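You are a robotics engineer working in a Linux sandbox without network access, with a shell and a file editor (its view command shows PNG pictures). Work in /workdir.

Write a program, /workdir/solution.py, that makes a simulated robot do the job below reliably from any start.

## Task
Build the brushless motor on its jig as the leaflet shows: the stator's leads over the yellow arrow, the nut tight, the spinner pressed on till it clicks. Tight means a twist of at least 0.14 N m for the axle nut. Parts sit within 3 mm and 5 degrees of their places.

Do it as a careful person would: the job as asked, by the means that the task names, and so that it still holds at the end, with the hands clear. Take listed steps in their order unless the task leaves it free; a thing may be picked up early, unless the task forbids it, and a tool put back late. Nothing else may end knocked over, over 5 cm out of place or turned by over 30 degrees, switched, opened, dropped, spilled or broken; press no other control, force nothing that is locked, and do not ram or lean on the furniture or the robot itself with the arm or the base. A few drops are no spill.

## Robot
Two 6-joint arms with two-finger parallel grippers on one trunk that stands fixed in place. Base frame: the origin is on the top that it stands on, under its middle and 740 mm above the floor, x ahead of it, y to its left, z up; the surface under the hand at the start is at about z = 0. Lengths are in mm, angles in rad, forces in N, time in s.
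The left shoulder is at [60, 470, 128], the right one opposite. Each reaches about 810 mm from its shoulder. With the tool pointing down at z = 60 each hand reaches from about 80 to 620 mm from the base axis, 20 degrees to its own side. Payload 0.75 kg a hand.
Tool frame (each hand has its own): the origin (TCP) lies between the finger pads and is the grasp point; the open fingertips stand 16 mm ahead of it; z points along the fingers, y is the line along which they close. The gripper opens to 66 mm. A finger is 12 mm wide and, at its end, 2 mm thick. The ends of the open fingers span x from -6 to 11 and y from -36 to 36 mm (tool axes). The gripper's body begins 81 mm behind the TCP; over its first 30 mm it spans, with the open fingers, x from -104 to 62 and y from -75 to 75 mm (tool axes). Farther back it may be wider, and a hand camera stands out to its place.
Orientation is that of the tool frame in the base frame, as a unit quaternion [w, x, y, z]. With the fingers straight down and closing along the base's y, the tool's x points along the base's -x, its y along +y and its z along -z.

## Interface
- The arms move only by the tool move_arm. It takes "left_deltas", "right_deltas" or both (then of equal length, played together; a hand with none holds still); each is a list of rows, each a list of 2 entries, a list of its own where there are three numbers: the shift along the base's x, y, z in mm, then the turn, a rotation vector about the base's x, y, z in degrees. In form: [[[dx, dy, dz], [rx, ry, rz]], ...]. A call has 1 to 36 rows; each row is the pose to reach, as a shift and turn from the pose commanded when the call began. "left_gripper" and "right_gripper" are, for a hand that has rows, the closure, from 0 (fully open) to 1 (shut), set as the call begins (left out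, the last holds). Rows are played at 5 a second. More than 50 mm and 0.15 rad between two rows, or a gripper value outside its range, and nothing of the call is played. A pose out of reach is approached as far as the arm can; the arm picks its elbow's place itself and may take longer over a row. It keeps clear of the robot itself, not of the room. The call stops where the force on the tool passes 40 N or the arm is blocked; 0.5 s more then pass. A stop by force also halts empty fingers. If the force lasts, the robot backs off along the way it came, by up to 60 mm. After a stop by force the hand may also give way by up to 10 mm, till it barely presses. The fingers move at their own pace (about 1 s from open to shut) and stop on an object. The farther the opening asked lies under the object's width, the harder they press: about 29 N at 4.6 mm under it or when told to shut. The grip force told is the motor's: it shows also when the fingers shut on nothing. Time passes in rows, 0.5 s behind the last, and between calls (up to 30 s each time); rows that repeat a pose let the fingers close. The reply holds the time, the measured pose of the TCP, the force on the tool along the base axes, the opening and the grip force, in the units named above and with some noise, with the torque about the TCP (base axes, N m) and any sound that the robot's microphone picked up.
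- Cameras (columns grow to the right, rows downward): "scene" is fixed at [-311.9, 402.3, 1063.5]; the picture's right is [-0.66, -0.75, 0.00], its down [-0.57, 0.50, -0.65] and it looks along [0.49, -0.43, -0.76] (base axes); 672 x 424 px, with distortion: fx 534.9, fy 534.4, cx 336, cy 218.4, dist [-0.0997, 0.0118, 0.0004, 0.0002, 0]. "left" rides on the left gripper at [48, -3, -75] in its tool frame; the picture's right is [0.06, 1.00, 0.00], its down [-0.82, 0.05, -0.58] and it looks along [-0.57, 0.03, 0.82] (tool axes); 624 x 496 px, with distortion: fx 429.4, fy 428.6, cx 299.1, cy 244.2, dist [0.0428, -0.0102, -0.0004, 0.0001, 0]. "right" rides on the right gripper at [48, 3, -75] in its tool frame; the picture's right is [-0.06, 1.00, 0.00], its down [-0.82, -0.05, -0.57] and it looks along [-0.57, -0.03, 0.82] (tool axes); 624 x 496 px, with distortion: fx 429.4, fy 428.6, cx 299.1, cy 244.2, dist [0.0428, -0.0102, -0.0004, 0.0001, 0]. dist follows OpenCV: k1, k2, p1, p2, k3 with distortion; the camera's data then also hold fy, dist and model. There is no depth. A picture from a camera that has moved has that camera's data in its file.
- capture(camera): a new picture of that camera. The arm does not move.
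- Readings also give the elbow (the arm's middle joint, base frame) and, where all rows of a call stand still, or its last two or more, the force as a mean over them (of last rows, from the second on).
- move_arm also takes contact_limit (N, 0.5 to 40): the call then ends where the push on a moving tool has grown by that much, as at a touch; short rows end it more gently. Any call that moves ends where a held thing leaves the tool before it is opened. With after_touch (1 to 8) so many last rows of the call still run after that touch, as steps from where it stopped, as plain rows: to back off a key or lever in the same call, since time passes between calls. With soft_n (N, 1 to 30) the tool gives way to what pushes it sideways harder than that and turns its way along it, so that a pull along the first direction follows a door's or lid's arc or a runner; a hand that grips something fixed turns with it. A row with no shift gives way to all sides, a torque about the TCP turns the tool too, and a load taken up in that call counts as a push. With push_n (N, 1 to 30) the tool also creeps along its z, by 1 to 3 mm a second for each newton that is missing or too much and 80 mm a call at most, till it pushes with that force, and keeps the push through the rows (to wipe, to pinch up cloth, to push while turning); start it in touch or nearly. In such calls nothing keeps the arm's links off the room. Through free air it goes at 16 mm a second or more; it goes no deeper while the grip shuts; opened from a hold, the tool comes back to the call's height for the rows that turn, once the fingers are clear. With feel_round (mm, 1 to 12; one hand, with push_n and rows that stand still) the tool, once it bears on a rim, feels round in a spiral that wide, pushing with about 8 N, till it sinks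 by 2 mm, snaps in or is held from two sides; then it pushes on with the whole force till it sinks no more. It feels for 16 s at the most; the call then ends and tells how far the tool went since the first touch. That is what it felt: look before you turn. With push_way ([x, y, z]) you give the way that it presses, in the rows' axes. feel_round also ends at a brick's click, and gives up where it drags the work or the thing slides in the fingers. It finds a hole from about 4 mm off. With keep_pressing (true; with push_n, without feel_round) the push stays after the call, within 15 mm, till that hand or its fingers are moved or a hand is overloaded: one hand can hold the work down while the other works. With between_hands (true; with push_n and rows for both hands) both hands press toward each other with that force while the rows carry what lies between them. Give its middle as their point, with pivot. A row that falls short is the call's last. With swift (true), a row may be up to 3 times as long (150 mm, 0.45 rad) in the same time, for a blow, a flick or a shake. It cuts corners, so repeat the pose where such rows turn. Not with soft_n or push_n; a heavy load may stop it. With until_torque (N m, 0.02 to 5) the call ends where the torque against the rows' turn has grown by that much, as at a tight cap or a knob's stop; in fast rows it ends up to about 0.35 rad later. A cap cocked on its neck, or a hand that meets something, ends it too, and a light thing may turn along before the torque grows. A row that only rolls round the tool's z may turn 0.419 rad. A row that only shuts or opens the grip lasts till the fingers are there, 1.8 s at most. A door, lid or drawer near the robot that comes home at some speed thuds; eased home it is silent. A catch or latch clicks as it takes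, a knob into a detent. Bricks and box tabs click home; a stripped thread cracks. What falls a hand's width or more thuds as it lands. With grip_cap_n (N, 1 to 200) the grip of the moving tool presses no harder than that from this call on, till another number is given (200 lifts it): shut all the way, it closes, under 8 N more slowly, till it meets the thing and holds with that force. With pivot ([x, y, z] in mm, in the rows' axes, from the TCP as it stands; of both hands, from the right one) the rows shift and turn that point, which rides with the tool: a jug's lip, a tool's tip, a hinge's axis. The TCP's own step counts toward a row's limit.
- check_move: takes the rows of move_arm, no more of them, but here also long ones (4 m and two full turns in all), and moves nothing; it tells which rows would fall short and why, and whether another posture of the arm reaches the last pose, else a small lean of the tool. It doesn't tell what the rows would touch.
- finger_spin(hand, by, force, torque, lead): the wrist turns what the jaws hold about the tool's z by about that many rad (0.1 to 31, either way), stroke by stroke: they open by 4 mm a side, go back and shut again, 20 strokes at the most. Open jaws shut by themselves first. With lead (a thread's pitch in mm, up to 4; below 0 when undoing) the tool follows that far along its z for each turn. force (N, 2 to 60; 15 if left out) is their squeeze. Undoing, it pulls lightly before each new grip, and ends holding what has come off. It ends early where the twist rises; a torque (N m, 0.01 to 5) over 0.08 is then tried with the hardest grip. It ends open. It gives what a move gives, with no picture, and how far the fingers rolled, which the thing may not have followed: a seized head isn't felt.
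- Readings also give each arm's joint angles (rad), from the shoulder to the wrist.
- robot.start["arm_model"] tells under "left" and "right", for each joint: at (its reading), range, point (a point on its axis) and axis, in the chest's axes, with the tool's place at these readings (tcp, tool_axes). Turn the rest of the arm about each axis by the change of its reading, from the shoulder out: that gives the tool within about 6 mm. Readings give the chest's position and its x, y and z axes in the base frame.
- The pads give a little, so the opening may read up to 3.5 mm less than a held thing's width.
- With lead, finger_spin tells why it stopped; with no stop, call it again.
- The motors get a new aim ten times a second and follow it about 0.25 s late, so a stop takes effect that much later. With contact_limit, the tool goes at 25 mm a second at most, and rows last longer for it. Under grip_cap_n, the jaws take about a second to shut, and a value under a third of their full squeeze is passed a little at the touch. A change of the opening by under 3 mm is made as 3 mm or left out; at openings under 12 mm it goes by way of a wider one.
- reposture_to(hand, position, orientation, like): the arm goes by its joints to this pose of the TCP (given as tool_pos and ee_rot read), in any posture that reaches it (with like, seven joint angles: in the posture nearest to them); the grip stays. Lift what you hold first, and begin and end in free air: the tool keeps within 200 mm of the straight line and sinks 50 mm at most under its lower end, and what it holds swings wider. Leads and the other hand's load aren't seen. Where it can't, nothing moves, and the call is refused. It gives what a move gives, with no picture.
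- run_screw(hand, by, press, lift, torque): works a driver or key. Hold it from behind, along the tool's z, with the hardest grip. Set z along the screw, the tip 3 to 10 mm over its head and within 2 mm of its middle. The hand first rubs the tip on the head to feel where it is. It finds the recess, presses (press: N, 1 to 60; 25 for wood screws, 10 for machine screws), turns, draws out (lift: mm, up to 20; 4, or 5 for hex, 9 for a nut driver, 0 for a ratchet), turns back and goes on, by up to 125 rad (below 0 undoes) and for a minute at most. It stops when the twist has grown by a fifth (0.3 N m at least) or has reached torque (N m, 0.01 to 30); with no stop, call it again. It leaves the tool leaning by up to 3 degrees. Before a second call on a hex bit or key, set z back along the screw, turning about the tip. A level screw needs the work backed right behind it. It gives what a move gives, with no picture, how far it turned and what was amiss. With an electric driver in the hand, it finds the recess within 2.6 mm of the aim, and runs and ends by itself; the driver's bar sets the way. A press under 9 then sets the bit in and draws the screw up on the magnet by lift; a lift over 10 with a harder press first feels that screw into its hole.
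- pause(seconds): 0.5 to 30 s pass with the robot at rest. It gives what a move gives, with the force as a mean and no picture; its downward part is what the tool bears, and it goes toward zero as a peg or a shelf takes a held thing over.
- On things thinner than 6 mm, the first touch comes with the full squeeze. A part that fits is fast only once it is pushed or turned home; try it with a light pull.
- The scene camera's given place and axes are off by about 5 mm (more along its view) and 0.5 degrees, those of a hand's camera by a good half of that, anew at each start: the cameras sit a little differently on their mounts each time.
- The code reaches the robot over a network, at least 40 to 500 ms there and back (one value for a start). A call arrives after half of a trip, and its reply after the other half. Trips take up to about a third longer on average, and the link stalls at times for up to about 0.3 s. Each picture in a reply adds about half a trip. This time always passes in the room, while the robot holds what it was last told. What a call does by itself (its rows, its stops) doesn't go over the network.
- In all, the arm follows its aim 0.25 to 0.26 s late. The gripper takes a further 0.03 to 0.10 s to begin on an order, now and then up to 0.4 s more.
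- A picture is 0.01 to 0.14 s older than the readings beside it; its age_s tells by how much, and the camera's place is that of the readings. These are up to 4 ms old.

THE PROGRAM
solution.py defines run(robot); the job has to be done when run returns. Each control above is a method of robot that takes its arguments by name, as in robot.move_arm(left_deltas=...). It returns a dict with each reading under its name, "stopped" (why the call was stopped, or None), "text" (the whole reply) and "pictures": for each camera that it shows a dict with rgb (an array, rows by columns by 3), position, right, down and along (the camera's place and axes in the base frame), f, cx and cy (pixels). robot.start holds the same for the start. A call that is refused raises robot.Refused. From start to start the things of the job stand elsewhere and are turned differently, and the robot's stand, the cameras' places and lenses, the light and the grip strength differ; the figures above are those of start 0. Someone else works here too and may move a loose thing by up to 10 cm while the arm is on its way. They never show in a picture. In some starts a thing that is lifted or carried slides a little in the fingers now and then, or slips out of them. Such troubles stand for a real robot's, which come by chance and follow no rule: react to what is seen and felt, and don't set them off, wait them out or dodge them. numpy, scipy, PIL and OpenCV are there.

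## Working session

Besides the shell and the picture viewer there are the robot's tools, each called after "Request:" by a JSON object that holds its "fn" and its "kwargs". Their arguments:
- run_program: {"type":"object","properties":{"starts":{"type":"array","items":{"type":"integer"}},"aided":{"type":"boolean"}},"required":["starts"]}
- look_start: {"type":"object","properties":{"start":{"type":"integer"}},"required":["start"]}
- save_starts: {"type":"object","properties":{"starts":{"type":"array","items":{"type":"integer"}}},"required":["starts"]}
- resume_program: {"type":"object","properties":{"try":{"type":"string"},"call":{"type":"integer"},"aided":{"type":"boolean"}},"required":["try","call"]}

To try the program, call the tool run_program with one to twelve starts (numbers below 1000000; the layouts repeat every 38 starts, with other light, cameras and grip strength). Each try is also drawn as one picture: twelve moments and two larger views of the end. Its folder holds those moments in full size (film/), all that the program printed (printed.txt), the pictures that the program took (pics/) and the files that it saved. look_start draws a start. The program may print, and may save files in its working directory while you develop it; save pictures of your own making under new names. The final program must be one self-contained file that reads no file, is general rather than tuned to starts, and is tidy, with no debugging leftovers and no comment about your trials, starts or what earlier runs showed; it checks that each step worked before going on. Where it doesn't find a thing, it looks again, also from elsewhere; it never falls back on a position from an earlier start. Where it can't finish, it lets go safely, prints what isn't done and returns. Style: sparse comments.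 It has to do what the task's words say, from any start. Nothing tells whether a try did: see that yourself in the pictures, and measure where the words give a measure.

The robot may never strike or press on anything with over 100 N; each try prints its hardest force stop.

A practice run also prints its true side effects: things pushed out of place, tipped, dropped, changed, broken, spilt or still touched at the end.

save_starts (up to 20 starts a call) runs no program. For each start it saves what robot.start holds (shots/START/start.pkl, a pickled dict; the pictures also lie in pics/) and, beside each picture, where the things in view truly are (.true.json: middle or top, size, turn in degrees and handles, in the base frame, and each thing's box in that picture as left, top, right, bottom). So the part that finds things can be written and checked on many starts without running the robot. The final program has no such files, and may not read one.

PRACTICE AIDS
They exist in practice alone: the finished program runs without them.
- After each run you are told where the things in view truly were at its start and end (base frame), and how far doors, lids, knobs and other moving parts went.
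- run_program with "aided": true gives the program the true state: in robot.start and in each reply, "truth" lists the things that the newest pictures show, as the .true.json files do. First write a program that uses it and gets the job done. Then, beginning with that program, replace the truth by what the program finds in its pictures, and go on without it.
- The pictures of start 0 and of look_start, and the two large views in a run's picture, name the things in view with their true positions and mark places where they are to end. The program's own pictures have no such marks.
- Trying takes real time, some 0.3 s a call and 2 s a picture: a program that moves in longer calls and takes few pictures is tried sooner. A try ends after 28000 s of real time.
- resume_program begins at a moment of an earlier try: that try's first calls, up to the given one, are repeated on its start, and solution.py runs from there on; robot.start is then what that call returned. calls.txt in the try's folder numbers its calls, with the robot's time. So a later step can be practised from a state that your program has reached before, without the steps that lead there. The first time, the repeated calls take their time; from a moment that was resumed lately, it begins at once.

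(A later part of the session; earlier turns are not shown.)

Request:
{"fn": "run_program", "kwargs": {"starts": [40,52,60,85,68,70,50,77], "aided": true}}

```text
start 40: the program ran to its end; ended at 1155 s after 826 calls; force stops 0; side effects: none; picture: runs/019_start40/film.png
truly, at the start (base frame, mm): wound stator middle [419.0, 136.0, 23.0], turned -25.0 degrees; ball bearing middle [302.0, 140.0, 23.0], turned -109.0 degrees; ball bearing middle [268.0, 40.0, 23.0], turned -109.0 degrees; brass spacer middle [358.0, 10.0, 24.0], turned -109.0 degrees; rotor bell middle [199.0, -287.0, 21.0], turned -154.0 degrees; axle collar middle [272.0, -282.0, 22.0], turned -86.0 degrees; axle nut middle [346.0, -476.0, 7.0], turned -159.0 degrees; spinner cap middle [445.0, -428.0, 19.0], turned 14.0 degrees; rotor parts board middle [330.0, -323.0, 17.0], turned -86.0 degrees; motor jig middle [330.0, -150.0, 43.0], turned -90.0 degrees; motor leaflet middle [593.0, -103.0, 133.0], turned -91.0 degrees
truly, at the end (base frame, mm): wound stator middle [321.0, -153.0, 34.0], turned -95.0 degrees; rotor bell middle [333.0, -154.0, 50.0], turned -158.0 degrees; spinner cap middle [333.0, -154.0, 89.0], turned -179.0 degrees; rotor parts board middle [329.0, -323.0, 17.0], turned -86.0 degrees; motor jig middle [332.0, -154.0, 43.0], turned -94.0 degrees; stator parts board middle [336.0, 68.0, 17.0], turned -109.0 degrees

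start 52: the program ran to its end; ended at 1115 s after 697 calls; force stops 0; side effects: dm nut is still touched; picture: runs/019_start52/film.png
truly, at the start (base frame, mm): wound stator middle [120.0, -155.0, 9.0], turned -112.0 degrees; ball bearing middle [157.0, 43.0, 23.0], turned -71.0 degrees; ball bearing middle [192.0, -56.0, 23.0], turned -71.0 degrees; brass spacer middle [282.0, -25.0, 24.0], turned -71.0 degrees; rotor bell middle [361.0, -219.0, 21.0], turned 30.0 degrees; axle collar middle [240.0, -382.0, 22.0], turned -83.0 degrees; axle nut middle [141.0, -240.0, 7.0], turned -27.0 degrees; spinner cap middle [192.0, -480.0, 20.0], turned -158.0 degrees; rotor parts board middle [300.0, -420.0, 17.0], turned -83.0 degrees; motor jig middle [230.0, -200.0, 43.0], turned -90.0 degrees; motor leaflet middle [519.0, -200.0, 133.0], turned -90.0 degrees
truly, at the end (base frame, mm): wound stator middle [219.0, -200.0, 34.0], turned -90.0 degrees; rotor bell middle [230.0, -200.0, 50.0], turned 43.0 degrees; axle collar middle [230.0, -200.0, 73.0], turned -54.0 degrees; axle nut middle [230.0, -200.0, 86.0], turned 123.0 degrees; spinner cap middle [192.0, -480.0, 20.0], turned -158.0 degrees; motor jig middle [230.0, -200.0, 43.0], turned -90.0 degrees; stator parts board middle [227.0, 9.0, 17.0], turned -71.0 degrees; rotor parts board middle [300.0, -420.0, 17.0], turned -83.0 degrees; motor leaflet middle [519.0, -200.0, 133.0], turned -90.0 degrees
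EXCEPTION

start 60: the program ran to its end; ended at 967 s after 650 calls; force stops 0; side effects: none; picture: runs/019_start60/film.png
truly, at the start (base frame, mm): wound stator middle [440.0, -94.0, 9.0], turned -114.0 degrees; ball bearing middle [309.0, 125.0, 23.0], turned -103.0 degrees; ball bearing middle [286.0, 23.0, 23.0], turned -103.0 degrees; brass spacer middle [378.0, 2.0, 24.0], turned -103.0 degrees; rotor bell middle [349.0, -405.0, 33.0], turned -47.0 degrees; axle collar middle [289.0, -323.0, 22.0], turned -97.0 degrees; axle nut middle [581.0, -378.0, 7.0], turned -18.0 degrees; spinner cap middle [458.0, -373.0, 19.0], turned 74.0 degrees; rotor parts board middle [338.0, -375.0, 17.0], turned -97.0 degrees; motor jig middle [330.0, -150.0, 43.0], turned -90.0 degrees; motor leaflet middle [604.0, -117.0, 133.0], turned -89.0 degrees
truly, at the end (base frame, mm): wound stator middle [319.0, -150.0, 34.0], turned -90.0 degrees; rotor bell middle [330.0, -149.0, 50.0], turned 18.0 degrees; spinner cap middle [330.0, -149.0, 89.0], turned -177.0 degrees; rotor parts board middle [338.0, -375.0, 17.0], turned -97.0 degrees; motor jig middle [330.0, -150.0, 43.0], turned -90.0 degrees

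start 85: the simulator could not run this start; take another

start 68: the program ran to its end; ended at 1250 s after 829 calls; force stops 0; side effects: dm nut is still touched; picture: runs/019_start68/film.png
truly, at the start (base frame, mm): wound stator middle [429.0, 97.0, 9.0], turned 5.0 degrees; ball bearing middle [262.0, 167.0, 23.0], turned -109.0 degrees; ball bearing middle [227.0, 68.0, 23.0], turned -109.0 degrees; brass spacer middle [317.0, 36.0, 24.0], turned -109.0 degrees; rotor bell middle [198.0, -69.0, 21.0], turned -10.0 degrees; axle collar middle [295.0, -305.0, 22.0], turned -121.0 degrees; axle nut middle [305.0, -57.0, 7.0], turned -32.0 degrees; spinner cap middle [261.0, -406.0, 31.0], turned 33.0 degrees; motor jig middle [330.0, -150.0, 43.0], turned -90.0 degrees; stator parts board middle [296.0, 97.0, 17.0], turned -109.0 degrees; motor leaflet middle [564.0, -174.0, 133.0], turned -91.0 degrees; rotor parts board middle [320.0, -372.0, 17.0], turned -121.0 degrees
truly, at the end (base frame, mm): wound stator middle [320.0, -151.0, 34.0], turned -91.0 degrees; rotor bell middle [332.0, -151.0, 50.0], turned -26.0 degrees; axle collar middle [331.0, -151.0, 73.0], turned -107.0 degrees; axle nut middle [331.0, -151.0, 86.0], turned 111.0 degrees; spinner cap middle [261.0, -406.0, 31.0], turned 33.0 degrees; motor jig middle [331.0, -151.0, 43.0], turned -92.0 degrees; motor leaflet middle [569.0, -175.0, 133.0], turned -92.0 degrees; rotor parts board middle [320.0, -372.0, 17.0], turned -121.0 degrees; stator parts board middle [295.0, 97.0, 17.0], turned -109.0 degrees
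EXCEPTION

start 70: the simulator could not run this start; take another

start 50: the program ran to its end; ended at 864 s after 596 calls; force stops 0; side effects: none; picture: runs/019_start50/film.png
truly, at the start (base frame, mm): wound stator middle [180.0, -51.0, 9.0], turned 126.0 degrees; ball bearing middle [292.0, 117.0, 23.0], turned -102.0 degrees; ball bearing middle [271.0, 14.0, 23.0], turned -102.0 degrees; brass spacer middle [363.0, -6.0, 24.0], turned -102.0 degrees; rotor bell middle [377.0, -482.0, 21.0], turned -117.0 degrees; axle collar middle [317.0, -320.0, 22.0], turned -85.0 degrees; axle nut middle [59.0, -256.0, 7.0], turned 119.0 degrees; spinner cap middle [424.0, -115.0, 19.0], turned 32.0 degrees; stator parts board middle [335.0, 51.0, 17.0], turned -102.0 degrees; motor jig middle [330.0, -150.0, 43.0], turned -90.0 degrees; rotor parts board middle [376.0, -360.0, 17.0], turned -85.0 degrees; motor leaflet middle [599.0, -194.0, 133.0], turned -88.0 degrees
truly, at the end (base frame, mm): wound stator middle [319.0, -151.0, 34.0], turned -89.0 degrees; ball bearing middle [330.0, -150.0, 64.0], turned -149.0 degrees; ball bearing middle [330.0, -150.0, 47.0], turned -118.0 degrees; brass spacer middle [330.0, -151.0, 56.0], turned -135.0 degrees; rotor bell middle [330.0, -150.0, 50.0], turned -59.0 degrees; spinner cap middle [330.0, -150.0, 89.0], turned -143.0 degrees; rotor parts board middle [376.0, -360.0, 17.0], turned -85.0 degrees; motor jig middle [330.0, -150.0, 43.0], turned -90.0 degrees; motor leaflet middle [599.0, -194.0, 133.0], turned -88.0 degrees

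start 77: the simulator could not run this start; take another
```

```bash
cd /workdir; ls runs/019*; for r in 52 68; do tail -22 runs/019_start$r/dev.txt | cut -c1-200; done; grep -H -E "TROUBLE|time " runs/019*/dev.txt | cut -c1-150
```

```text
runs/019_start40:
calls.txt
dev.txt
film
film.png
log.pkl
pics
printed.txt
solution.py
state_collar.pkl
state_lower bearing.pkl
state_nut.pkl
state_rotor bell.pkl
state_spacer.pkl
state_spinner.pkl
state_stator.pkl
state_upper bearing.pkl

runs/019_start50:
calls.txt
dev.txt
film
film.png
log.pkl
pics
printed.txt
solution.py
state_collar.pkl
state_lower bearing.pkl
state_nut.pkl
state_rotor bell.pkl
state_spacer.pkl
state_spinner.pkl
state_stator.pkl
state_upper bearing.pkl

runs/019_start52:
calls.txt
dev.txt
film
film.png
log.pkl
pics
printed.txt
solution.py
state_collar.pkl
state_lower bearing.pkl
state_nut.pkl
state_rotor bell.pkl
state_spacer.pkl
state_stator.pkl
state_upper bearing.pkl

runs/019_start60:
calls.txt
dev.txt
film
film.png
log.pkl
pics
printed.txt
solution.py
state_collar.pkl
state_lower bearing.pkl
state_nut.pkl
state_rotor bell.pkl
state_spacer.pkl
state_spinner.pkl
state_stator.pkl
state_upper bearing.pkl

runs/019_start68:
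calls.txt
dev.txt
film
film.png
log.pkl
pics
printed.txt
solution.py
state_collar.pkl
state_lower bearing.pkl
state_nut.pkl
state_rotor bell.pkl
state_spacer.pkl
state_stator.pkl
state_upper bearing.pkl

runs/019_start70:
dev.txt
pics
printed.txt
solution.py

runs/019_start77:
dev.txt
pics
printed.txt
solution.py

runs/019_start85:
dev.txt
pics
printed.txt
solution.py
          ~~~~^^^
  File "solution.py", line 1916, in run
    builder.mount(left_to_do[0])
    ~~~~~~~~~~~~~^^^^^^^^^^^^^^^
  File "solution.py", line 1899, in mount
    fast = self.tighten(NUT.seat + max(miss[2] - 1, 0)) if part is NUT else self.press_home()
           ~~~~~~~~~~~~^^^^^^^^^^^^^^^^^^^^^^^^^^^^^^^^
  File "solution.py", line 1834, in tighten
    twists.append(self.wrench(max(np.median(frictions), 0.02)))
                  ~~~~~~~~~~~^^^^^^^^^^^^^^^^^^^^^^^^^^^^^^^^^
  File "solution.py", line 1816, in wrench
    hand.play([hand.aim + [0, 0, 0, 0, 0, 0.009]] * 3)
    ~~~~~~~~~^^^^^^^^^^^^^^^^^^^^^^^^^^^^^^^^^^^^^^^^^
  File "solution.py", line 783, in play
    self.note(self.robot.move_arm(**{self.side + "_deltas": self.rows(aims)}, **options))
              ~~~~~~~~~~~~~~~~~~~^^^^^^^^^^^^^^^^^^^^^^^^^^^^^^^^^^^^^^^^^^^^^^^^^^^^^^^
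  File "solution.py", line 1936, in call
    if s.n>CAP or _tm.time()-s.t0>2400: raise RuntimeError('cap')
                                        ^^^^^^^^^^^^^^^^^^^^^^^^^
RuntimeError: cap

[697] time 2400.58 161.74
          ~~~~^^^
  File "solution.py", line 1916, in run
    builder.mount(left_to_do[0])
    ~~~~~~~~~~~~~^^^^^^^^^^^^^^^
  File "solution.py", line 1899, in mount
    fast = self.tighten(NUT.seat + max(miss[2] - 1, 0)) if part is NUT else self.press_home()
           ~~~~~~~~~~~~^^^^^^^^^^^^^^^^^^^^^^^^^^^^^^^^
  File "solution.py", line 1834, in tighten
    twists.append(self.wrench(max(np.median(frictions), 0.02)))
                  ~~~~~~~~~~~^^^^^^^^^^^^^^^^^^^^^^^^^^^^^^^^^
  File "solution.py", line 1816, in wrench
    hand.play([hand.aim + [0, 0, 0, 0, 0, 0.009]] * 3)
    ~~~~~~~~~^^^^^^^^^^^^^^^^^^^^^^^^^^^^^^^^^^^^^^^^^
  File "solution.py", line 783, in play
    self.note(self.robot.move_arm(**{self.side + "_deltas": self.rows(aims)}, **options))
              ~~~~~~~~~~~~~~~~~~~^^^^^^^^^^^^^^^^^^^^^^^^^^^^^^^^^^^^^^^^^^^^^^^^^^^^^^^
  File "solution.py", line 1936, in call
    if s.n>CAP or _tm.time()-s.t0>2400: raise RuntimeError('cap')
                                        ^^^^^^^^^^^^^^^^^^^^^^^^^
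RuntimeError: cap

[829] time 2401.09 236.15
runs/019_start40/dev.txt:[643] TROUBLE there is no way to take the spinner down
runs/019_start40/dev.txt:[659] TROUBLE neither hand can take the spinner where it lies
runs/019_start40/dev.txt:[678] TROUBLE there is no way to take the spinner down
runs/019_start40/dev.txt:[704] TROUBLE there is no way to take the spinner down
runs/019_start40/dev.txt:[826] time 2304.31 201.46
runs/019_start50/dev.txt:[207] TROUBLE there is no way to take the spacer down
runs/019_start50/dev.txt:[389] TROUBLE neither hand can take the nut where it lies
runs/019_start50/dev.txt:[596] time 1923.23 193.35
runs/019_start52/dev.txt:[103] TROUBLE there is no way to take the stator down
runs/019_start52/dev.txt:[556] TROUBLE the nut does not get tight
runs/019_start52/dev.txt:[697] time 2400.58 161.74
runs/019_start60/dev.txt:[283] TROUBLE the rotor bell slipped out of the hand
runs/019_start60/dev.txt:[538] TROUBLE there is no way to take the spinner down
runs/019_start60/dev.txt:[553] TROUBLE neither hand can take the spinner where it lies
runs/019_start60/dev.txt:[650] time 1970.89 214.14
runs/019_start68/dev.txt:[128] TROUBLE there is no way to take the stator down
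runs/019_start68/dev.txt:[156] TROUBLE the fingers met something beside the stator
runs/019_start68/dev.txt:[175] TROUBLE the fingers met something beside the stator
runs/019_start68/dev.txt:[224] TROUBLE the stator is not where it was
runs/019_start68/dev.txt:[340] TROUBLE there is no way to take the lower bearing down
runs/019_start68/dev.txt:[800] TROUBLE the nut does not get tight
runs/019_start68/dev.txt:[829] time 2401.09 236.15
```

```bash
cd /workdir; for r in 70 77 85; do echo "== $r"; cat runs/019_start$r/printed.txt | head -5; tail -3 runs/019_start$r/dev.txt | cut -c1-150; ls -la --time-style=full-iso runs/019_start$r/dev.txt | cut -c30-; done; free -g; nproc; for r in 40 50 60 52 68; do echo == $r; grep -E "wrench|stroke True|inspect nut" runs/019_start$r/dev.txt | cut -c1-190 | head -9; done
```

```text
== 70
[95] travel right [ 423.4 -509.9  231.6] 6 True [-0.5 -1.7  0.5] None
[96] board 0.87507755 [(136, 0.36), (126, 0.34), (84, 0.22), (229, 0.6)]
[96] board 0.80735314 [(142, 0.36), (153, 0.42), (194, 0.6), (235, 0.62)]
 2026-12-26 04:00:35.194719771 +0000 runs/019_start70/dev.txt
== 77
[96] found spacer 0.78 [-0.7 -0.4  4. ] T0/0
[96] find nut [(0.88, array([452.0, -90.0,  10.0])), (0.43, array([169.0,  94.0,  11.0])), (0.37, array([265.0, 118.0,  21.0]))]
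[96] found nut 0.88 [-0.3 -0.1  2.7] T1/0
 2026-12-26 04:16:02.606764107 +0000 runs/019_start77/dev.txt
== 85
[95] travel right [ 422.3 -510.0  230.4] 5 True [ 1.2 -1.8  1.8] None
[96] board 0.834031 [(173, 0.46), (39, 0.09), (365, 0.85), (43, 0.1)]
[96] board 0.75677824 [(146, 0.36), (129, 0.35), (178, 0.54), (310, 0.81)]
 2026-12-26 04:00:46.754720323 +0000 runs/019_start85/dev.txt
               total        used        free      shared  buff/cache   available
Mem:               3           0           3           0           0           3
Swap:              0           0           0
2
== 40
[508] stroke True -2.74 2.68 79.07 0.2 [1.0 0.4 0.3] 21.8 None [ 2.8  5.1 98.0]
[531] wrench 0.04 [ 0.0  0.0  0.5  8.5 15.5 19.5 13.5 16.5 15.5 12.5  8.5 12.5 10.5 10.5  7.5  7.5] 23.8
[549] wrench 0.04 [ 0.0  0.0  2.5  3.5 10.5 14.5 11.5  7.5 12.5 12.5  9.5  8.5  5.5  2.5  3.5] 23.8
[573] wrench 0.04 [ 0.0  0.0 -0.5  6.5 11.5  8.5 12.5 12.5 16.5 10.5 12.5  8.5 12.5 10.5  8.5  5.5 10.5  1.5  4.5  4.5  1.5  2.5] 23.5
[592] wrench 0.04 [ 0.0  0.0  3.5  8.5 13.5 18.5 13.5 13.5 12.5  9.5  8.5 10.5  8.5  6.5  8.5  4.5  5.5] 23.7
[610] wrench 0.04 [ 0.0  0.0  4.5  6.5 17.5 18.5 13.5 16.5 22.5 10.5 11.5 12.5 11.5  3.5  6.5] 23.8
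[620] wrench 0.04 [ 0.0  0.0  2.5 11.5 21.5 21.5] 24.0
[629] inspect nut 73 0.81 [-0.3 -0.3  1.7  0.2  0.2 -0.0] truth [ 0.6 -0.4  1.2] T0/0
== 50
[499] stroke True -2.71 -2.32 79.32 -0.22 [-1.4 -2.1 -0.6] 23.4 stopped in row 4 (right hand): the torque grew by the amount asked; the commanded pose is now the measured one [-0.5 -0.2 96.5
[518] wrench 0.04 [ 0.0  0.0 -3.0  9.0 16.0 15.0 19.0 17.0 18.0 17.0 21.0 22.0] 23.8
[527] inspect nut 73 0.81 [-0.5 -0.5  1.9  0.6  0.1 -0.0] truth [ 0.2 -0.6  1.4] T1/0
== 60
[499] stroke True -2.73 2.46 79.18 0.01 [2.5 4.2 3.3] 23.7 stopped in row 5 (right hand): the torque grew by the amount asked; the commanded pose is now the measured one [ -0.2   1.3 104.8]
[515] wrench 0.06 [ 0.0  0.0  2.0  5.0  5.0 11.0 19.0 23.0 21.0] 22.9
[524] inspect nut 74 0.82 [-0.3 -0.3  1.6  0.4  0.0 -0.0] truth [0.7 0.6 1.1] T0/0
== 52
[440] stroke True -2.7 -1.86 79.22 -0.12 [-0.7  0.9  0.0] 23.4 stopped in row 8 (right hand): the torque grew by the amount asked; the commanded pose is now the measured one [ 0.2 -0.4 98.9]
[460] wrench 0.03 [ 0.0  0.0  5.0  8.0  7.0 13.0 13.0 12.0 16.0 13.0 14.0 13.0  7.0  9.0  6.0  5.0] 23.6
[480] wrench 0.03 [ 0.0  0.0  2.0  4.0  2.0 12.0 10.0  5.0  7.0  7.0  2.0  8.0  0.0  5.0  4.0  1.0 -1.0] 23.6
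[500] wrench 0.03 [ 0.0  0.0  6.0 11.0 10.0 16.0  8.0  8.0 10.0 11.0  8.0  3.0  9.0  1.0 -1.0] 23.6
[518] wrench 0.03 [ 0.0  0.0 -2.0  4.0 12.0 12.0  8.0  1.0  7.0 11.0  7.0  7.0  4.0  8.0  2.0  3.0] 23.6
[535] wrench 0.03 [ 0.0  0.0  8.0  7.0 13.0 11.0  2.0  6.0 14.0  0.0  5.0  9.0  7.0  3.0  4.0] 23.6
[556] wrench 0.03 [ 0.0  0.0  4.0 13.0  6.0 12.0  9.0  8.0  7.0  6.0 10.0  6.0 10.0  6.0  5.0  7.0  5.0  2.0 -6.0] 23.4
[565] inspect nut 73 0.81 [-0.3 -0.6  1.5  0.2 -0.0  0.0] truth [-0.3 -0.6  1. ] T0/0
[586] wrench 0.03 [ 0.0  0.0  2.0  3.0 11.0  6.0 13.0  2.0 12.0  5.0  7.0 -1.0  9.0  0.0 -1.0] 23.6
== 68
[634] stroke True -2.72 1.9 79.21 -0.12 [-1.4 -1.2 -0.5] 23.6 stopped in row 36 (right hand): the torque grew by the amount asked; the commanded pose is now the measured one [ 0.0 -1.4 98.0]
[661] wrench 0.06 [  0.0   0.0  -1.5   7.5   1.5   4.5  -0.5   6.5  -1.5   1.5  -0.5  -0.5  -0.5  -0.5  -1.5  -1.5 -13.5  -1.5  -5.5  -2.5] 23.2
[670] stroke True -2.74 -2.48 79.16 -0.11 [-2.1 -2.8  0.4] 23.2 stopped in row 3 (right hand): the torque grew by the amount asked; the commanded pose is now the measured one [-0.3 -0.3 99.1
[692] wrench 0.06 [ 0.0  0.0 -3.5  7.5  2.5  4.5  5.5  4.5 -3.5  1.5  4.5  0.5 -1.5 -3.5 -3.5] 23.6
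[699] stroke True -2.75 -2.45 79.1 -0.09 [-1.4 -1.4  0.1] 23.6 stopped in row 3 (right hand): the torque grew by the amount asked; the commanded pose is now the measured one [ 0.8 -0.1 98.0]
[721] wrench 0.06 [ 0.0  0.0 -3.5  4.5  2.5  7.5  5.5  7.5  4.5  6.5  9.5  2.5  5.5  5.5  0.5  3.5 -0.5 -0.5] 23.6
[729] stroke True -2.74 -1.85 78.92 0.07 [-0.5 -0.6 -1.1] 20.8 stopped in row 8 (right hand): the torque grew by the amount asked; the commanded pose is now the measured one [ 7.9 -4.1 99.0]
[750] wrench 0.06 [ 0.0  0.0 -3.5  3.5  8.5  8.5 16.5 11.5  6.5  9.5  6.5  6.5  5.5  5.5  4.5 -3.5  0.5] 23.6
[773] wrench 0.06 [ 0.0  0.0  6.5  5.5 11.5 12.5  9.5  9.5  9.5 10.5  6.5 13.5  7.5  6.5  4.5  3.5  4.5  0.5  2.5] 23.6
```

```bash
cd /workdir; cat d6.py | head -70; grep -n -A28 "def tighten\|def screw" d5.py | head -60; for r in 015_start25 016_start25 017_start25; do echo == $r; tail -32 runs/$r/dev.txt | cut -c1-170; done | tail -60
```

```text
def nut_truth(b):
    b.right.look(); return [(t['centre'],t['yaw'],t['tilt'],t['foot_top_z']) for t in SPY.truth if t['name'] in('axle nut',)]
def roll(h,goal,step=.13,**k):
    n=int(abs(goal-h.aim[5])/step)+1; aims=[np.r_[h.aim[:5],r] for r in np.linspace(h.aim[5],goal,n+1)[1:]]
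    return all(h.play(aims[i:i+36],**k) for i in range(0,n,36))
def _tighten(b):
    h=b.right; T0=h.tool(); over=T0[2,3]-NUT_START; foot=NUT_START
    yaw0=azimuth(-T0[:3,0])+h.q[5]
    def at(roll,foot): return pose(facing(yaw0-roll),apply(b.jig,Z*(foot+over)))
    def m(): return np.array(h.reply['right_moment'])*100
    def st(): return h.q[5],h.reply['stopped'],m(),h.force,h.width,h.tool()[:3,3]-at(0,foot)[:3,3],np.degrees(slant(h.tool()))
    for k in range(9):
        r0=h.q[5]; ok=roll(h,2.75,until_torque=.13)
        foot-=(h.q[5]-r0)*.2; say('stroke',k,ok,*st(),foot,nut_truth(b))
        if not ok or foot<78.5: break
        h.grip(36); roll(h,-2.7); say('back',*st()); h.settle(at(h.q[5],foot),1,1.2,.025)
        h.grip(0,grip_cap_n=16); say('grip',h.reply['right_grasp_force'],*st())
    h.grip(36); roll(h,-2.7); h.settle(at(h.q[5],foot),1,1.2,.025)
    h.grip(0,grip_cap_n=200); say('grip',h.width,h.reply['right_grasp_force'],h.force,m(),nut_truth(b))
    for k in range(36):
        aim=h.aim.copy(); aim[5]+=.015 if k<20 else .08; h.play([aim]*2); say('twist',k,h.aim[5]*1000,h.q[5]*1000,m(),h.force,h.width,nut_truth(b) if k%3==2 else '')
    h.grip(36); say('open',h.q[5]*1000,m(),nut_truth(b))
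Bench.tighten=_tighten
def job(r):
    b=restore(r,'014_start25','nut'); h=b.right; h.play([h.aim+[0,0,0,0,0,.1]]*3,until_torque=.02); say(h.reply['stopped']); h.lag=np.array([-DEAD_BAND,DEAD_BAND])
    b.fetch(NUT); b.thread_on(NUT)
    try: job(r)
         ~~~^^^
  File "solution.py", line 1480, in job
    b=restore(r,'014_start25','nut'); b.fetch(NUT); b.thread_on(NUT)
                                                    ~~~~~~~~~~~^^^^^
  File "solution.py", line 1312, in thread_on
    self.tighten()
    ~~~~~~~~~~~~^^
  File "solution.py", line 1473, in _tighten
    h.grip(36); h.follow([h.joints(at(r,foot)) for r in np.arange(h.q[5]-.12,-2.7,-.12)] or [h.q]); h.settle(at(h.q[5],foot),.7,1.2,.02)
                ~~~~~~~~^^^^^^^^^^^^^^^^^^^^^^^^^^^^^^^^^^^^^^^^^^^^^^^^^^^^^^^^^^^^^^^^^^^^^^^^^^
  File "solution.py", line 757, in follow
    if not self.play(aims[first:first + 30], **options):
           ~~~~~~~~~^^^^^^^^^^^^^^^^^^^^^^^^^^^^^^^^^^^
  File "solution.py", line 721, in play
    self.note(self.robot.move_arm(**{self.side + "_deltas": self.rows(aims)}, **options))
              ~~~~~~~~~~~~~~~~~~~^^^^^^^^^^^^^^^^^^^^^^^^^^^^^^^^^^^^^^^^^^^^^^^^^^^^^^^
  File "solution.py", line 1355, in call
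    o=fn(**kw); s.n+=1
           ~~~~~~~~~~~~^^
Refused: row 1 steps farther than a row can; nothing moved

[445] time 141.79 3.56
== 017_start25
[472] twist 6 -2610.73 -2640.02 [17.0  1.0 16.0] [ 2.5  1.1 -0.8] 24.0 
[473] twist 7 -2595.73 -2621.6 [13.0  1.0 20.0] [ 1.4  1.8 -0.6] 24.0 
[475] twist 8 -2580.73 -2613.94 [ -6.0 -17.0  20.0] [1.1 1.3 0.3] 24.0 [([331.0, -152.0, 86.0], 107.0, 0, [79.0, 92.0])]
[476] twist 9 -2565.73 -2589.55 [13.0 -4.0 18.0] [1.0 0.8 0.5] 24.0 
[477] twist 10 -2550.73 -2574.04 [10.0  2.0 12.0] [1.8 1.1 0.5] 24.0 
[479] twist 11 -2535.73 -2557.77 [ 2.0 -1.0 15.0] [ 1.7  1.8 -0.5] 24.0 [([331.0, -152.0, 86.0], 107.0, 0, [79.0, 92.0])]
[480] twist 12 -2520.73 -2544.23 [ 25.0 -10.0  12.0] [-0.6 -2.4  0.2] 24.0 
[481] twist 13 -2505.73 -2526.03 [19.0 -6.0 13.0] [-1.0 -2.4  0.1] 24.0 
[483] twist 14 -2490.73 -2510.0 [ 22.0 -11.0  14.0] [-2.2 -0.8 -0.1] 24.0 [([331.0, -152.0, 86.0], 107.0, 0, [79.0, 92.0])]
[484] twist 15 -2475.73 -2496.66 [21.0 -9.0  9.0] [-1.9 -1.8  0.5] 24.0 
[485] twist 16 -2460.73 -2482.39 [ 22.0 -15.0   9.0] [-2.3 -1.4  0.1] 23.8 
[487] twist 17 -2445.73 -2468.16 [ 22.0 -13.0   5.0] [-1.5 -1.8 -0.6] 23.8 [([331.0, -152.0, 86.0], 107.0, 0, [79.0, 92.0])]
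[488] twist 18 -2430.73 -2447.89 [ 16.0 -19.0   6.0] [-1.2 -1.5  0.4] 23.8 
[489] twist 19 -2415.73 -2425.95 [ 8.0 -6.0  3.0] [-0.3 -2.6 -0.3] 23.5 
[491] twist 20 -2335.73 -2360.86 [ -2.0 -18.0  13.0] [0.1 0.3 0.5] 23.2 [([331.0, -152.0, 86.0], 107.0, 0, [79.0, 92.0])]
[492] twist 21 -2255.73 -2298.96 [-13.0  -6.0  27.0] [ 0.7 -0.7  0.7] 23.0 
[493] twist 22 -2175.73 -2226.85 [-14.0   1.0  33.0] [ 1.5  1.0 -0.2] 23.0 
[495] twist 23 -2095.73 -2147.43 [-15.0   8.0  35.0] [2.5 1.6 0.2] 23.2 [([331.0, -152.0, 86.0], 100.0, 0, [79.0, 92.0])]
[496] twist 24 -2015.73 -2071.22 [-12.0   7.0  39.0] [4.0 2.9 2.0] 23.5 
[497] twist 25 -1935.73 -1985.02 [-18.0   3.0  34.0] [2.4 1.2 0.2] 23.8 
[499] twist 26 -1855.73 -1875.36 [ 24.0 -24.0  -1.0] [ 0.2 -1.8  0.7] 23.5 [([331.0, -152.0, 86.0], 100.0, 0, [79.0, 92.0])]
[500] twist 27 -1775.73 -1800.24 [-2.0 -5.0  6.0] [3.7 1.7 2.4] 23.0 
[501] twist 28 -1695.73 -1728.67 [ 0.0 -9.0 14.0] [4.7 1.8 2.9] 22.5 
[503] twist 29 -1615.73 -1657.44 [16.0 -7.0 15.0] [ 0.7 -2.2  1.0] 22.5 [([331.0, -152.0, 86.0], 100.0, 0, [79.0, 92.0])]
[504] twist 30 -1535.73 -1566.78 [ -3.0 -14.0   9.0] [ 1.5 -2.0  0.0] 22.0 
[505] twist 31 -1455.73 -1495.05 [-23.0  27.0  13.0] [5.3 1.3 5.0] 21.2 
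[507] twist 32 -1375.73 -1403.03 [-1.0  5.0  0.0] [ 2.7 -2.1  4.2] 20.0 [([331.0, -151.0, 86.0], 100.0, 0, [79.0, 92.0])]
[508] twist 33 -1295.73 -1334.09 [21.0 -5.0  9.0] [-0.3 -6.1  4.9] 19.5 
[509] twist 34 -1215.73 -1264.28 [-18.0  -5.0  27.0] [ 1.7 -5.1  5.9] 19.0 
[511] twist 35 -1135.73 -1186.35 [10.0 11.0 20.0] [-2.0 -7.6  6.7] 18.2 [([331.0, -151.0, 86.0], 100.0, 0, [79.0, 92.0])]
[513] open -1161.86 [-24.0  12.0   5.0] [([331.0, -151.0, 86.0], 100.0, 0, [79.0, 92.0])]
[515] time 288.03 3.75
```

```bash
cd /workdir && ls && wc -l src/* && cat build.sh
```

```text
a10.py
a5.py
a6.py
a7.py
a8.py
a9.py
an1.py
an2.py
an3.py
an4.py
an5.py
arm0.py
arm1.py
b1.py
b2.py
base1.py
build.sh
c1.py
c10.py
c11.py
c12.py
c13.py
c2.py
c3.py
c4.py
c5.py
c6.py
c7.py
c8.py
c9.py
d1.py
d2.py
d3.py
d4.py
d5.py
d6.py
d7.py
devlog.py
ds.py
dv.sh
ed.py
f1.py
f2.py
f3.py
f4.py
fv.py
jig0.py
jig1.py
jig2.py
jigfit.pkl
jigfit2.pkl
jigfit3.pkl
kin.py
lg.py
mont.py
o1.py
o1a.txt
o1b.txt
o2.py
odd.py
p1.py
p2.py
p3.py
pics
probe.pkl
r1.py
r2.py
r3.py
runs
s1.py
s2.py
s3.py
shots
solution.py
src
start0
t1.py
t2.py
t3.py
t4.py
tab.py
v.py
v1.py
v2.py
v3.py
vis.py
w1.py
  113 src/10_geometry.py
  249 src/20_picture.py
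   71 src/30_jig.py
  143 src/40_parts.py
  300 src/50_hand.py
  125 src/60_room.py
   86 src/62_scene.py
  102 src/63_search.py
  198 src/65_moves.py
  195 src/70_bench.py
  149 src/75_handling.py
  191 src/80_job.py
 1922 total
#!/bin/bash
# build.sh final | build.sh [dev files]; lines ending in "#dev" are dropped from the final build
cd /workdir
if [ "$1" = final ]; then cat src/*.py | grep -v '#dev$' > solution.py; else cat src/*.py "$@" > solution.py; fi
python3 -c "import ast;ast.parse(open('solution.py').read())"
```

```bash
cd /workdir && cat src/80_job*
```

```text
# ---------------------------------------------------------------- the job

NUT_START, NUT_PITCH, ROLL_END = 85.0, 1.25, 2.72
NUT_TORQUE = 0.19  # More than the 0.14 N m asked for, as the reading is noisy.


class Builder(Handler):
    def inspect(self, part):
        """How far a part on the axle is off its seat; None if it is not on the axle."""
        hand, seat = self.right, OnAxle(np.eye(4), part).poses[0]
        hand.grip(66)
        pictures = []
        for first, lean in ((0.5, 0.1), (0, 0.5), (-1.2, 0.3)):
            picture = self.view(hand, apply(self.jig @ seat, part.middle), [(first + turn, lean, 175) for turn in TURNS])
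            if picture:
                picture.pose = inv(self.sight_jig(picture, part, self.jig @ seat)) @ picture.pose
                pictures.append(picture)
            if len(pictures) > 1:
                fit = on_axle(pictures, part, seat)
                say("inspect", part.name, fit.hits, fit.quality, offset(seat, fit.pose) * DEG, "truth", truth(part, self.jig @ fit.pose)) #dev
                if fit.quality > 0.55:
                    self.set_part(part, self.jig @ fit.pose)
                    return offset(seat, fit.pose)
        return None

    def line_up(self, on_jig, height):
        """Brings the held part to a height over its place on the jig; gives the place as last seen."""
        hand = self.right
        for _ in range(5):
            picture = hand.look()
            self.check_hold(hand, picture)
            place = self.sight_jig(picture, hand.part, hand.tool() @ hand.held) @ on_jig
            over = shift(Z * height) @ place
            miss = offset(over, hand.tool() @ hand.held)
            say("miss", miss * DEG) #dev
            if norm(miss[:2]) < 0.9 and abs(miss[2]) < 2 and norm(miss[3:5]) < 0.03 and abs(miss[5]) < 0.035:
                break
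            if norm(miss[:3]) > 5 or norm(miss[3:]) > 0.06:
                hand.slide(over @ inv(hand.held), 4)
            hand.settle(over @ inv(hand.held), 0.6, 1.3, 0.015, hand.held[:3, 3])
        if norm(offset(over, hand.tool() @ hand.held)[:2]) > 3:
            raise Trouble(f"the {hand.part.name} cannot be lined up with the axle")
        return place

    def thread_on(self, part):
        """Lowers the held part over the axle till it rests."""
        hand, goal = self.right, OnAxle(self.jig, part)
        rest = NUT_START - NUT.seat if part is NUT else 0
        on_jig = inv(self.jig) @ self.bring(hand, goal) @ shift(Z * rest)
        place = self.line_up(on_jig, goal.rise - rest - 10)
        gate = BOSS_TOP + 3.5 - STATOR.seat
        gap = self.lower(hand, place, gate + 1 if part is STATOR else -1)
        for _ in range(5):
            if gap < 3:
                return
            if part in (LOWER_BEARING, SPACER, UPPER_BEARING) and part.seat + gap < AXLE_TOP - 12:
                return  # It slides the rest of the way by itself.
            place = self.line_up(on_jig, gate if part is STATOR and gap < gate + 4 else gap + 4)
            gap = self.lower(hand, place, -1, 3)
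        if gap >= 3:
            raise Trouble(f"the {part.name} does not go down the axle")

    def grip_nut(self, foot, hard):
        """Winds the wrist back and grips the nut anew: lightly for a stroke, or hard and with the whole pads."""
        hand = self.right
        hand.grip(38)
        hand.roll(-ROLL_END)
        self.sight_jig(hand.look(), NUT, self.jig @ shift(Z * foot))
        tool = pose(facing(azimuth(-hand.tool()[:3, 0])), apply(self.jig, Z * (foot + NUT.tips + 16)))
        tool = tool @ shift(-X * PAD * hard)
        if norm(offset(tool, hand.tool())[:3]) > 6:
            hand.slide(tool, 4)
        hand.settle(tool, 0.9, 1.2, 0.02)
        hand.grip(0, grip_cap_n=200 if hard else 17)
        say("nut grip", hand.width, hand.reply["right_grasp_force"], offset(tool, hand.tool()) * DEG, hand.force) #dev
        if hand.width < NUT.waist - 6:
            raise Trouble("the nut has come off the axle")

    def wrench(self, friction):
        """Twists the gripped nut little by little; gives the torque that it bore twice over."""
        hand, twists = self.right, [0, 0]
        for _ in range(24):
            hand.play([hand.aim + [0, 0, 0, 0, 0, 0.009]] * 3)
            twists.append(hand.moment - friction)
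            borne = sorted(twists)[-2]
            if borne > NUT_TORQUE or max(twists[-2:]) < borne - 0.08:
                break
        say("wrench", friction, np.array(twists) * 100, hand.width) #dev
        return borne

    def tighten(self, foot):
        """Runs the nut down, stroke by stroke, and makes it tight."""
        hand, frictions, twists, stiff = self.right, [0.03], [], foot < NUT.seat + 0.5
        self.room.solids[NUT] = part_solids(NUT, self.jig @ shift(Z * foot))
        yaw = azimuth(self.jig[:3, 3] - hand.chain.shoulder)
        if not hand.part and not self.travel(hand, pose(facing(yaw), apply(self.jig, Z * (foot + NUT.height + 24)))):
            raise Trouble("there is no way to the nut")
        while foot > NUT.seat - 3 and len(twists) < 6:
            if stiff:
                self.grip_nut(max(foot, NUT.seat), True)
                twists.append(self.wrench(max(np.median(frictions), 0.02)))
                if twists[-1] > NUT_TORQUE or sum(twist > 0.16 for twist in twists) > 2:
                    hand.grip(38)
                    hand.slide(shift(Z * 30) @ hand.tool())
                    return True
                stiff = twists[-1] > 0.08
                continue
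            if hand.part:
                hand.part, stroke = None, np.clip(2.5 / (norm(hand.held[:2, 3]) + 0.1), 1, 5)
            else:
                self.grip_nut(max(foot, NUT.seat), False)
                stroke = 2 * ROLL_END
            start = hand.q[5]
            stiff = not hand.roll(min(start + stroke, ROLL_END), until_torque=0.13) or hand.moment > 0.15
            foot -= (hand.q[5] - start) * NUT_PITCH / (2 * np.pi)
            say("stroke", stiff, start, hand.q[5], foot, hand.moment, hand.force, hand.width, hand.reply["stopped"], offset(self.jig, hand.tool())[:3]) #dev
            if not stiff:
                frictions.append(hand.moment)
            stiff = stiff or foot < NUT.seat - 0.5
        raise Trouble("the nut does not get tight")

    def press_home(self):
        """Presses on the spinner with the fingers astride its tip; tells whether it has clicked."""
        hand = self.right
        yaw = azimuth(self.jig[:3, 3] - hand.chain.shoulder)
        tool = pose(facing(yaw), apply(self.jig, Z * (SPINNER.seat + 42))) @ shift([-PAD, 0, -16])
        hand.grip(24)
        if not self.travel(hand, shift(Z * 22) @ tool):
            raise Trouble("there is no way to the spinner")
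        hand.settle(shift(Z * 5) @ tool, 0.6, 1.5, 0.02)
        for depth in range(-2, 16, 2):
            free = hand.slide(shift(-Z * depth) @ tool, 30)
            say("press", depth, free, offset(tool, hand.tool()) * DEG, hand.force, hand.width, hand.sounds) #dev
            if not free or hand.force[2] > (12 if "snap" in hand.sounds else 30):
                break
        hand.grip(45)
        hand.slide(shift(Z * 30) @ tool)
        return "snap" in hand.sounds

    def put_on(self, part):
        """Fetches a part and leaves it on the axle; tells whether it is fast there."""
        self.fetch(part)
        self.right.sounds = ""
        self.thread_on(part)
        if part is NUT:
            return self.tighten(NUT_START)
        self.release(self.right)
        return part is not SPINNER

    def mount(self, part):
        """Goes on with a part till it is seen to sit right, and is fast if it has to be."""
        fast, trouble, self.tried = part not in (NUT, SPINNER), None, []
        for _ in range(12):
            try:
                if trouble:
                    self.recover(part)
                    trouble = None
                miss = self.inspect(part) if self.tried and part not in self.loose else None
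                loose_nut = (NUT_START - NUT.seat) * (part is NUT and not fast)
                if (miss is None or norm(miss[:2]) > 2.5 or not -3 < miss[2] < 3.3 + loose_nut
                        or norm(miss[3:5]) > 0.07 or part is STATOR and abs(miss[5]) > 0.07):
                    fast = part not in (NUT, SPINNER)
                    fast = self.put_on(part)
                elif not fast:
                    del self.loose[part]
                    fast = self.tighten(NUT.seat + max(miss[2] - 1, 0)) if part is NUT else self.press_home()
                else:
                    self.unset_part(part)
                    self.stack += [(radius, part.seat + low, part.seat + high) for radius, low, high in part.bulk]
                    return self.set_jig(self.jig)
            except (Trouble, self.robot.Refused) as error:
                say("TROUBLE", error) #dev
                trouble = error
        raise Lost(trouble or f"the {part.name} does not stay in its place")


def run(robot):
    builder, left_to_do = Builder(robot), list(PARTS)
    try:
        builder.look_round()
        while left_to_do:
            mark(left_to_do[0].name, builder) #dev
            builder.mount(left_to_do[0])
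            left_to_do.pop(0)
    except (Lost, Trouble, robot.Refused) as trouble:
        print(f"Stopped: {trouble}. Not done: {', '.join(part.name for part in left_to_do)}.")
    for step in (builder.free_hands, lambda: builder.park(builder.left), lambda: builder.park(builder.right)):
        with contextlib.suppress(Trouble, robot.Refused):
            step()
```

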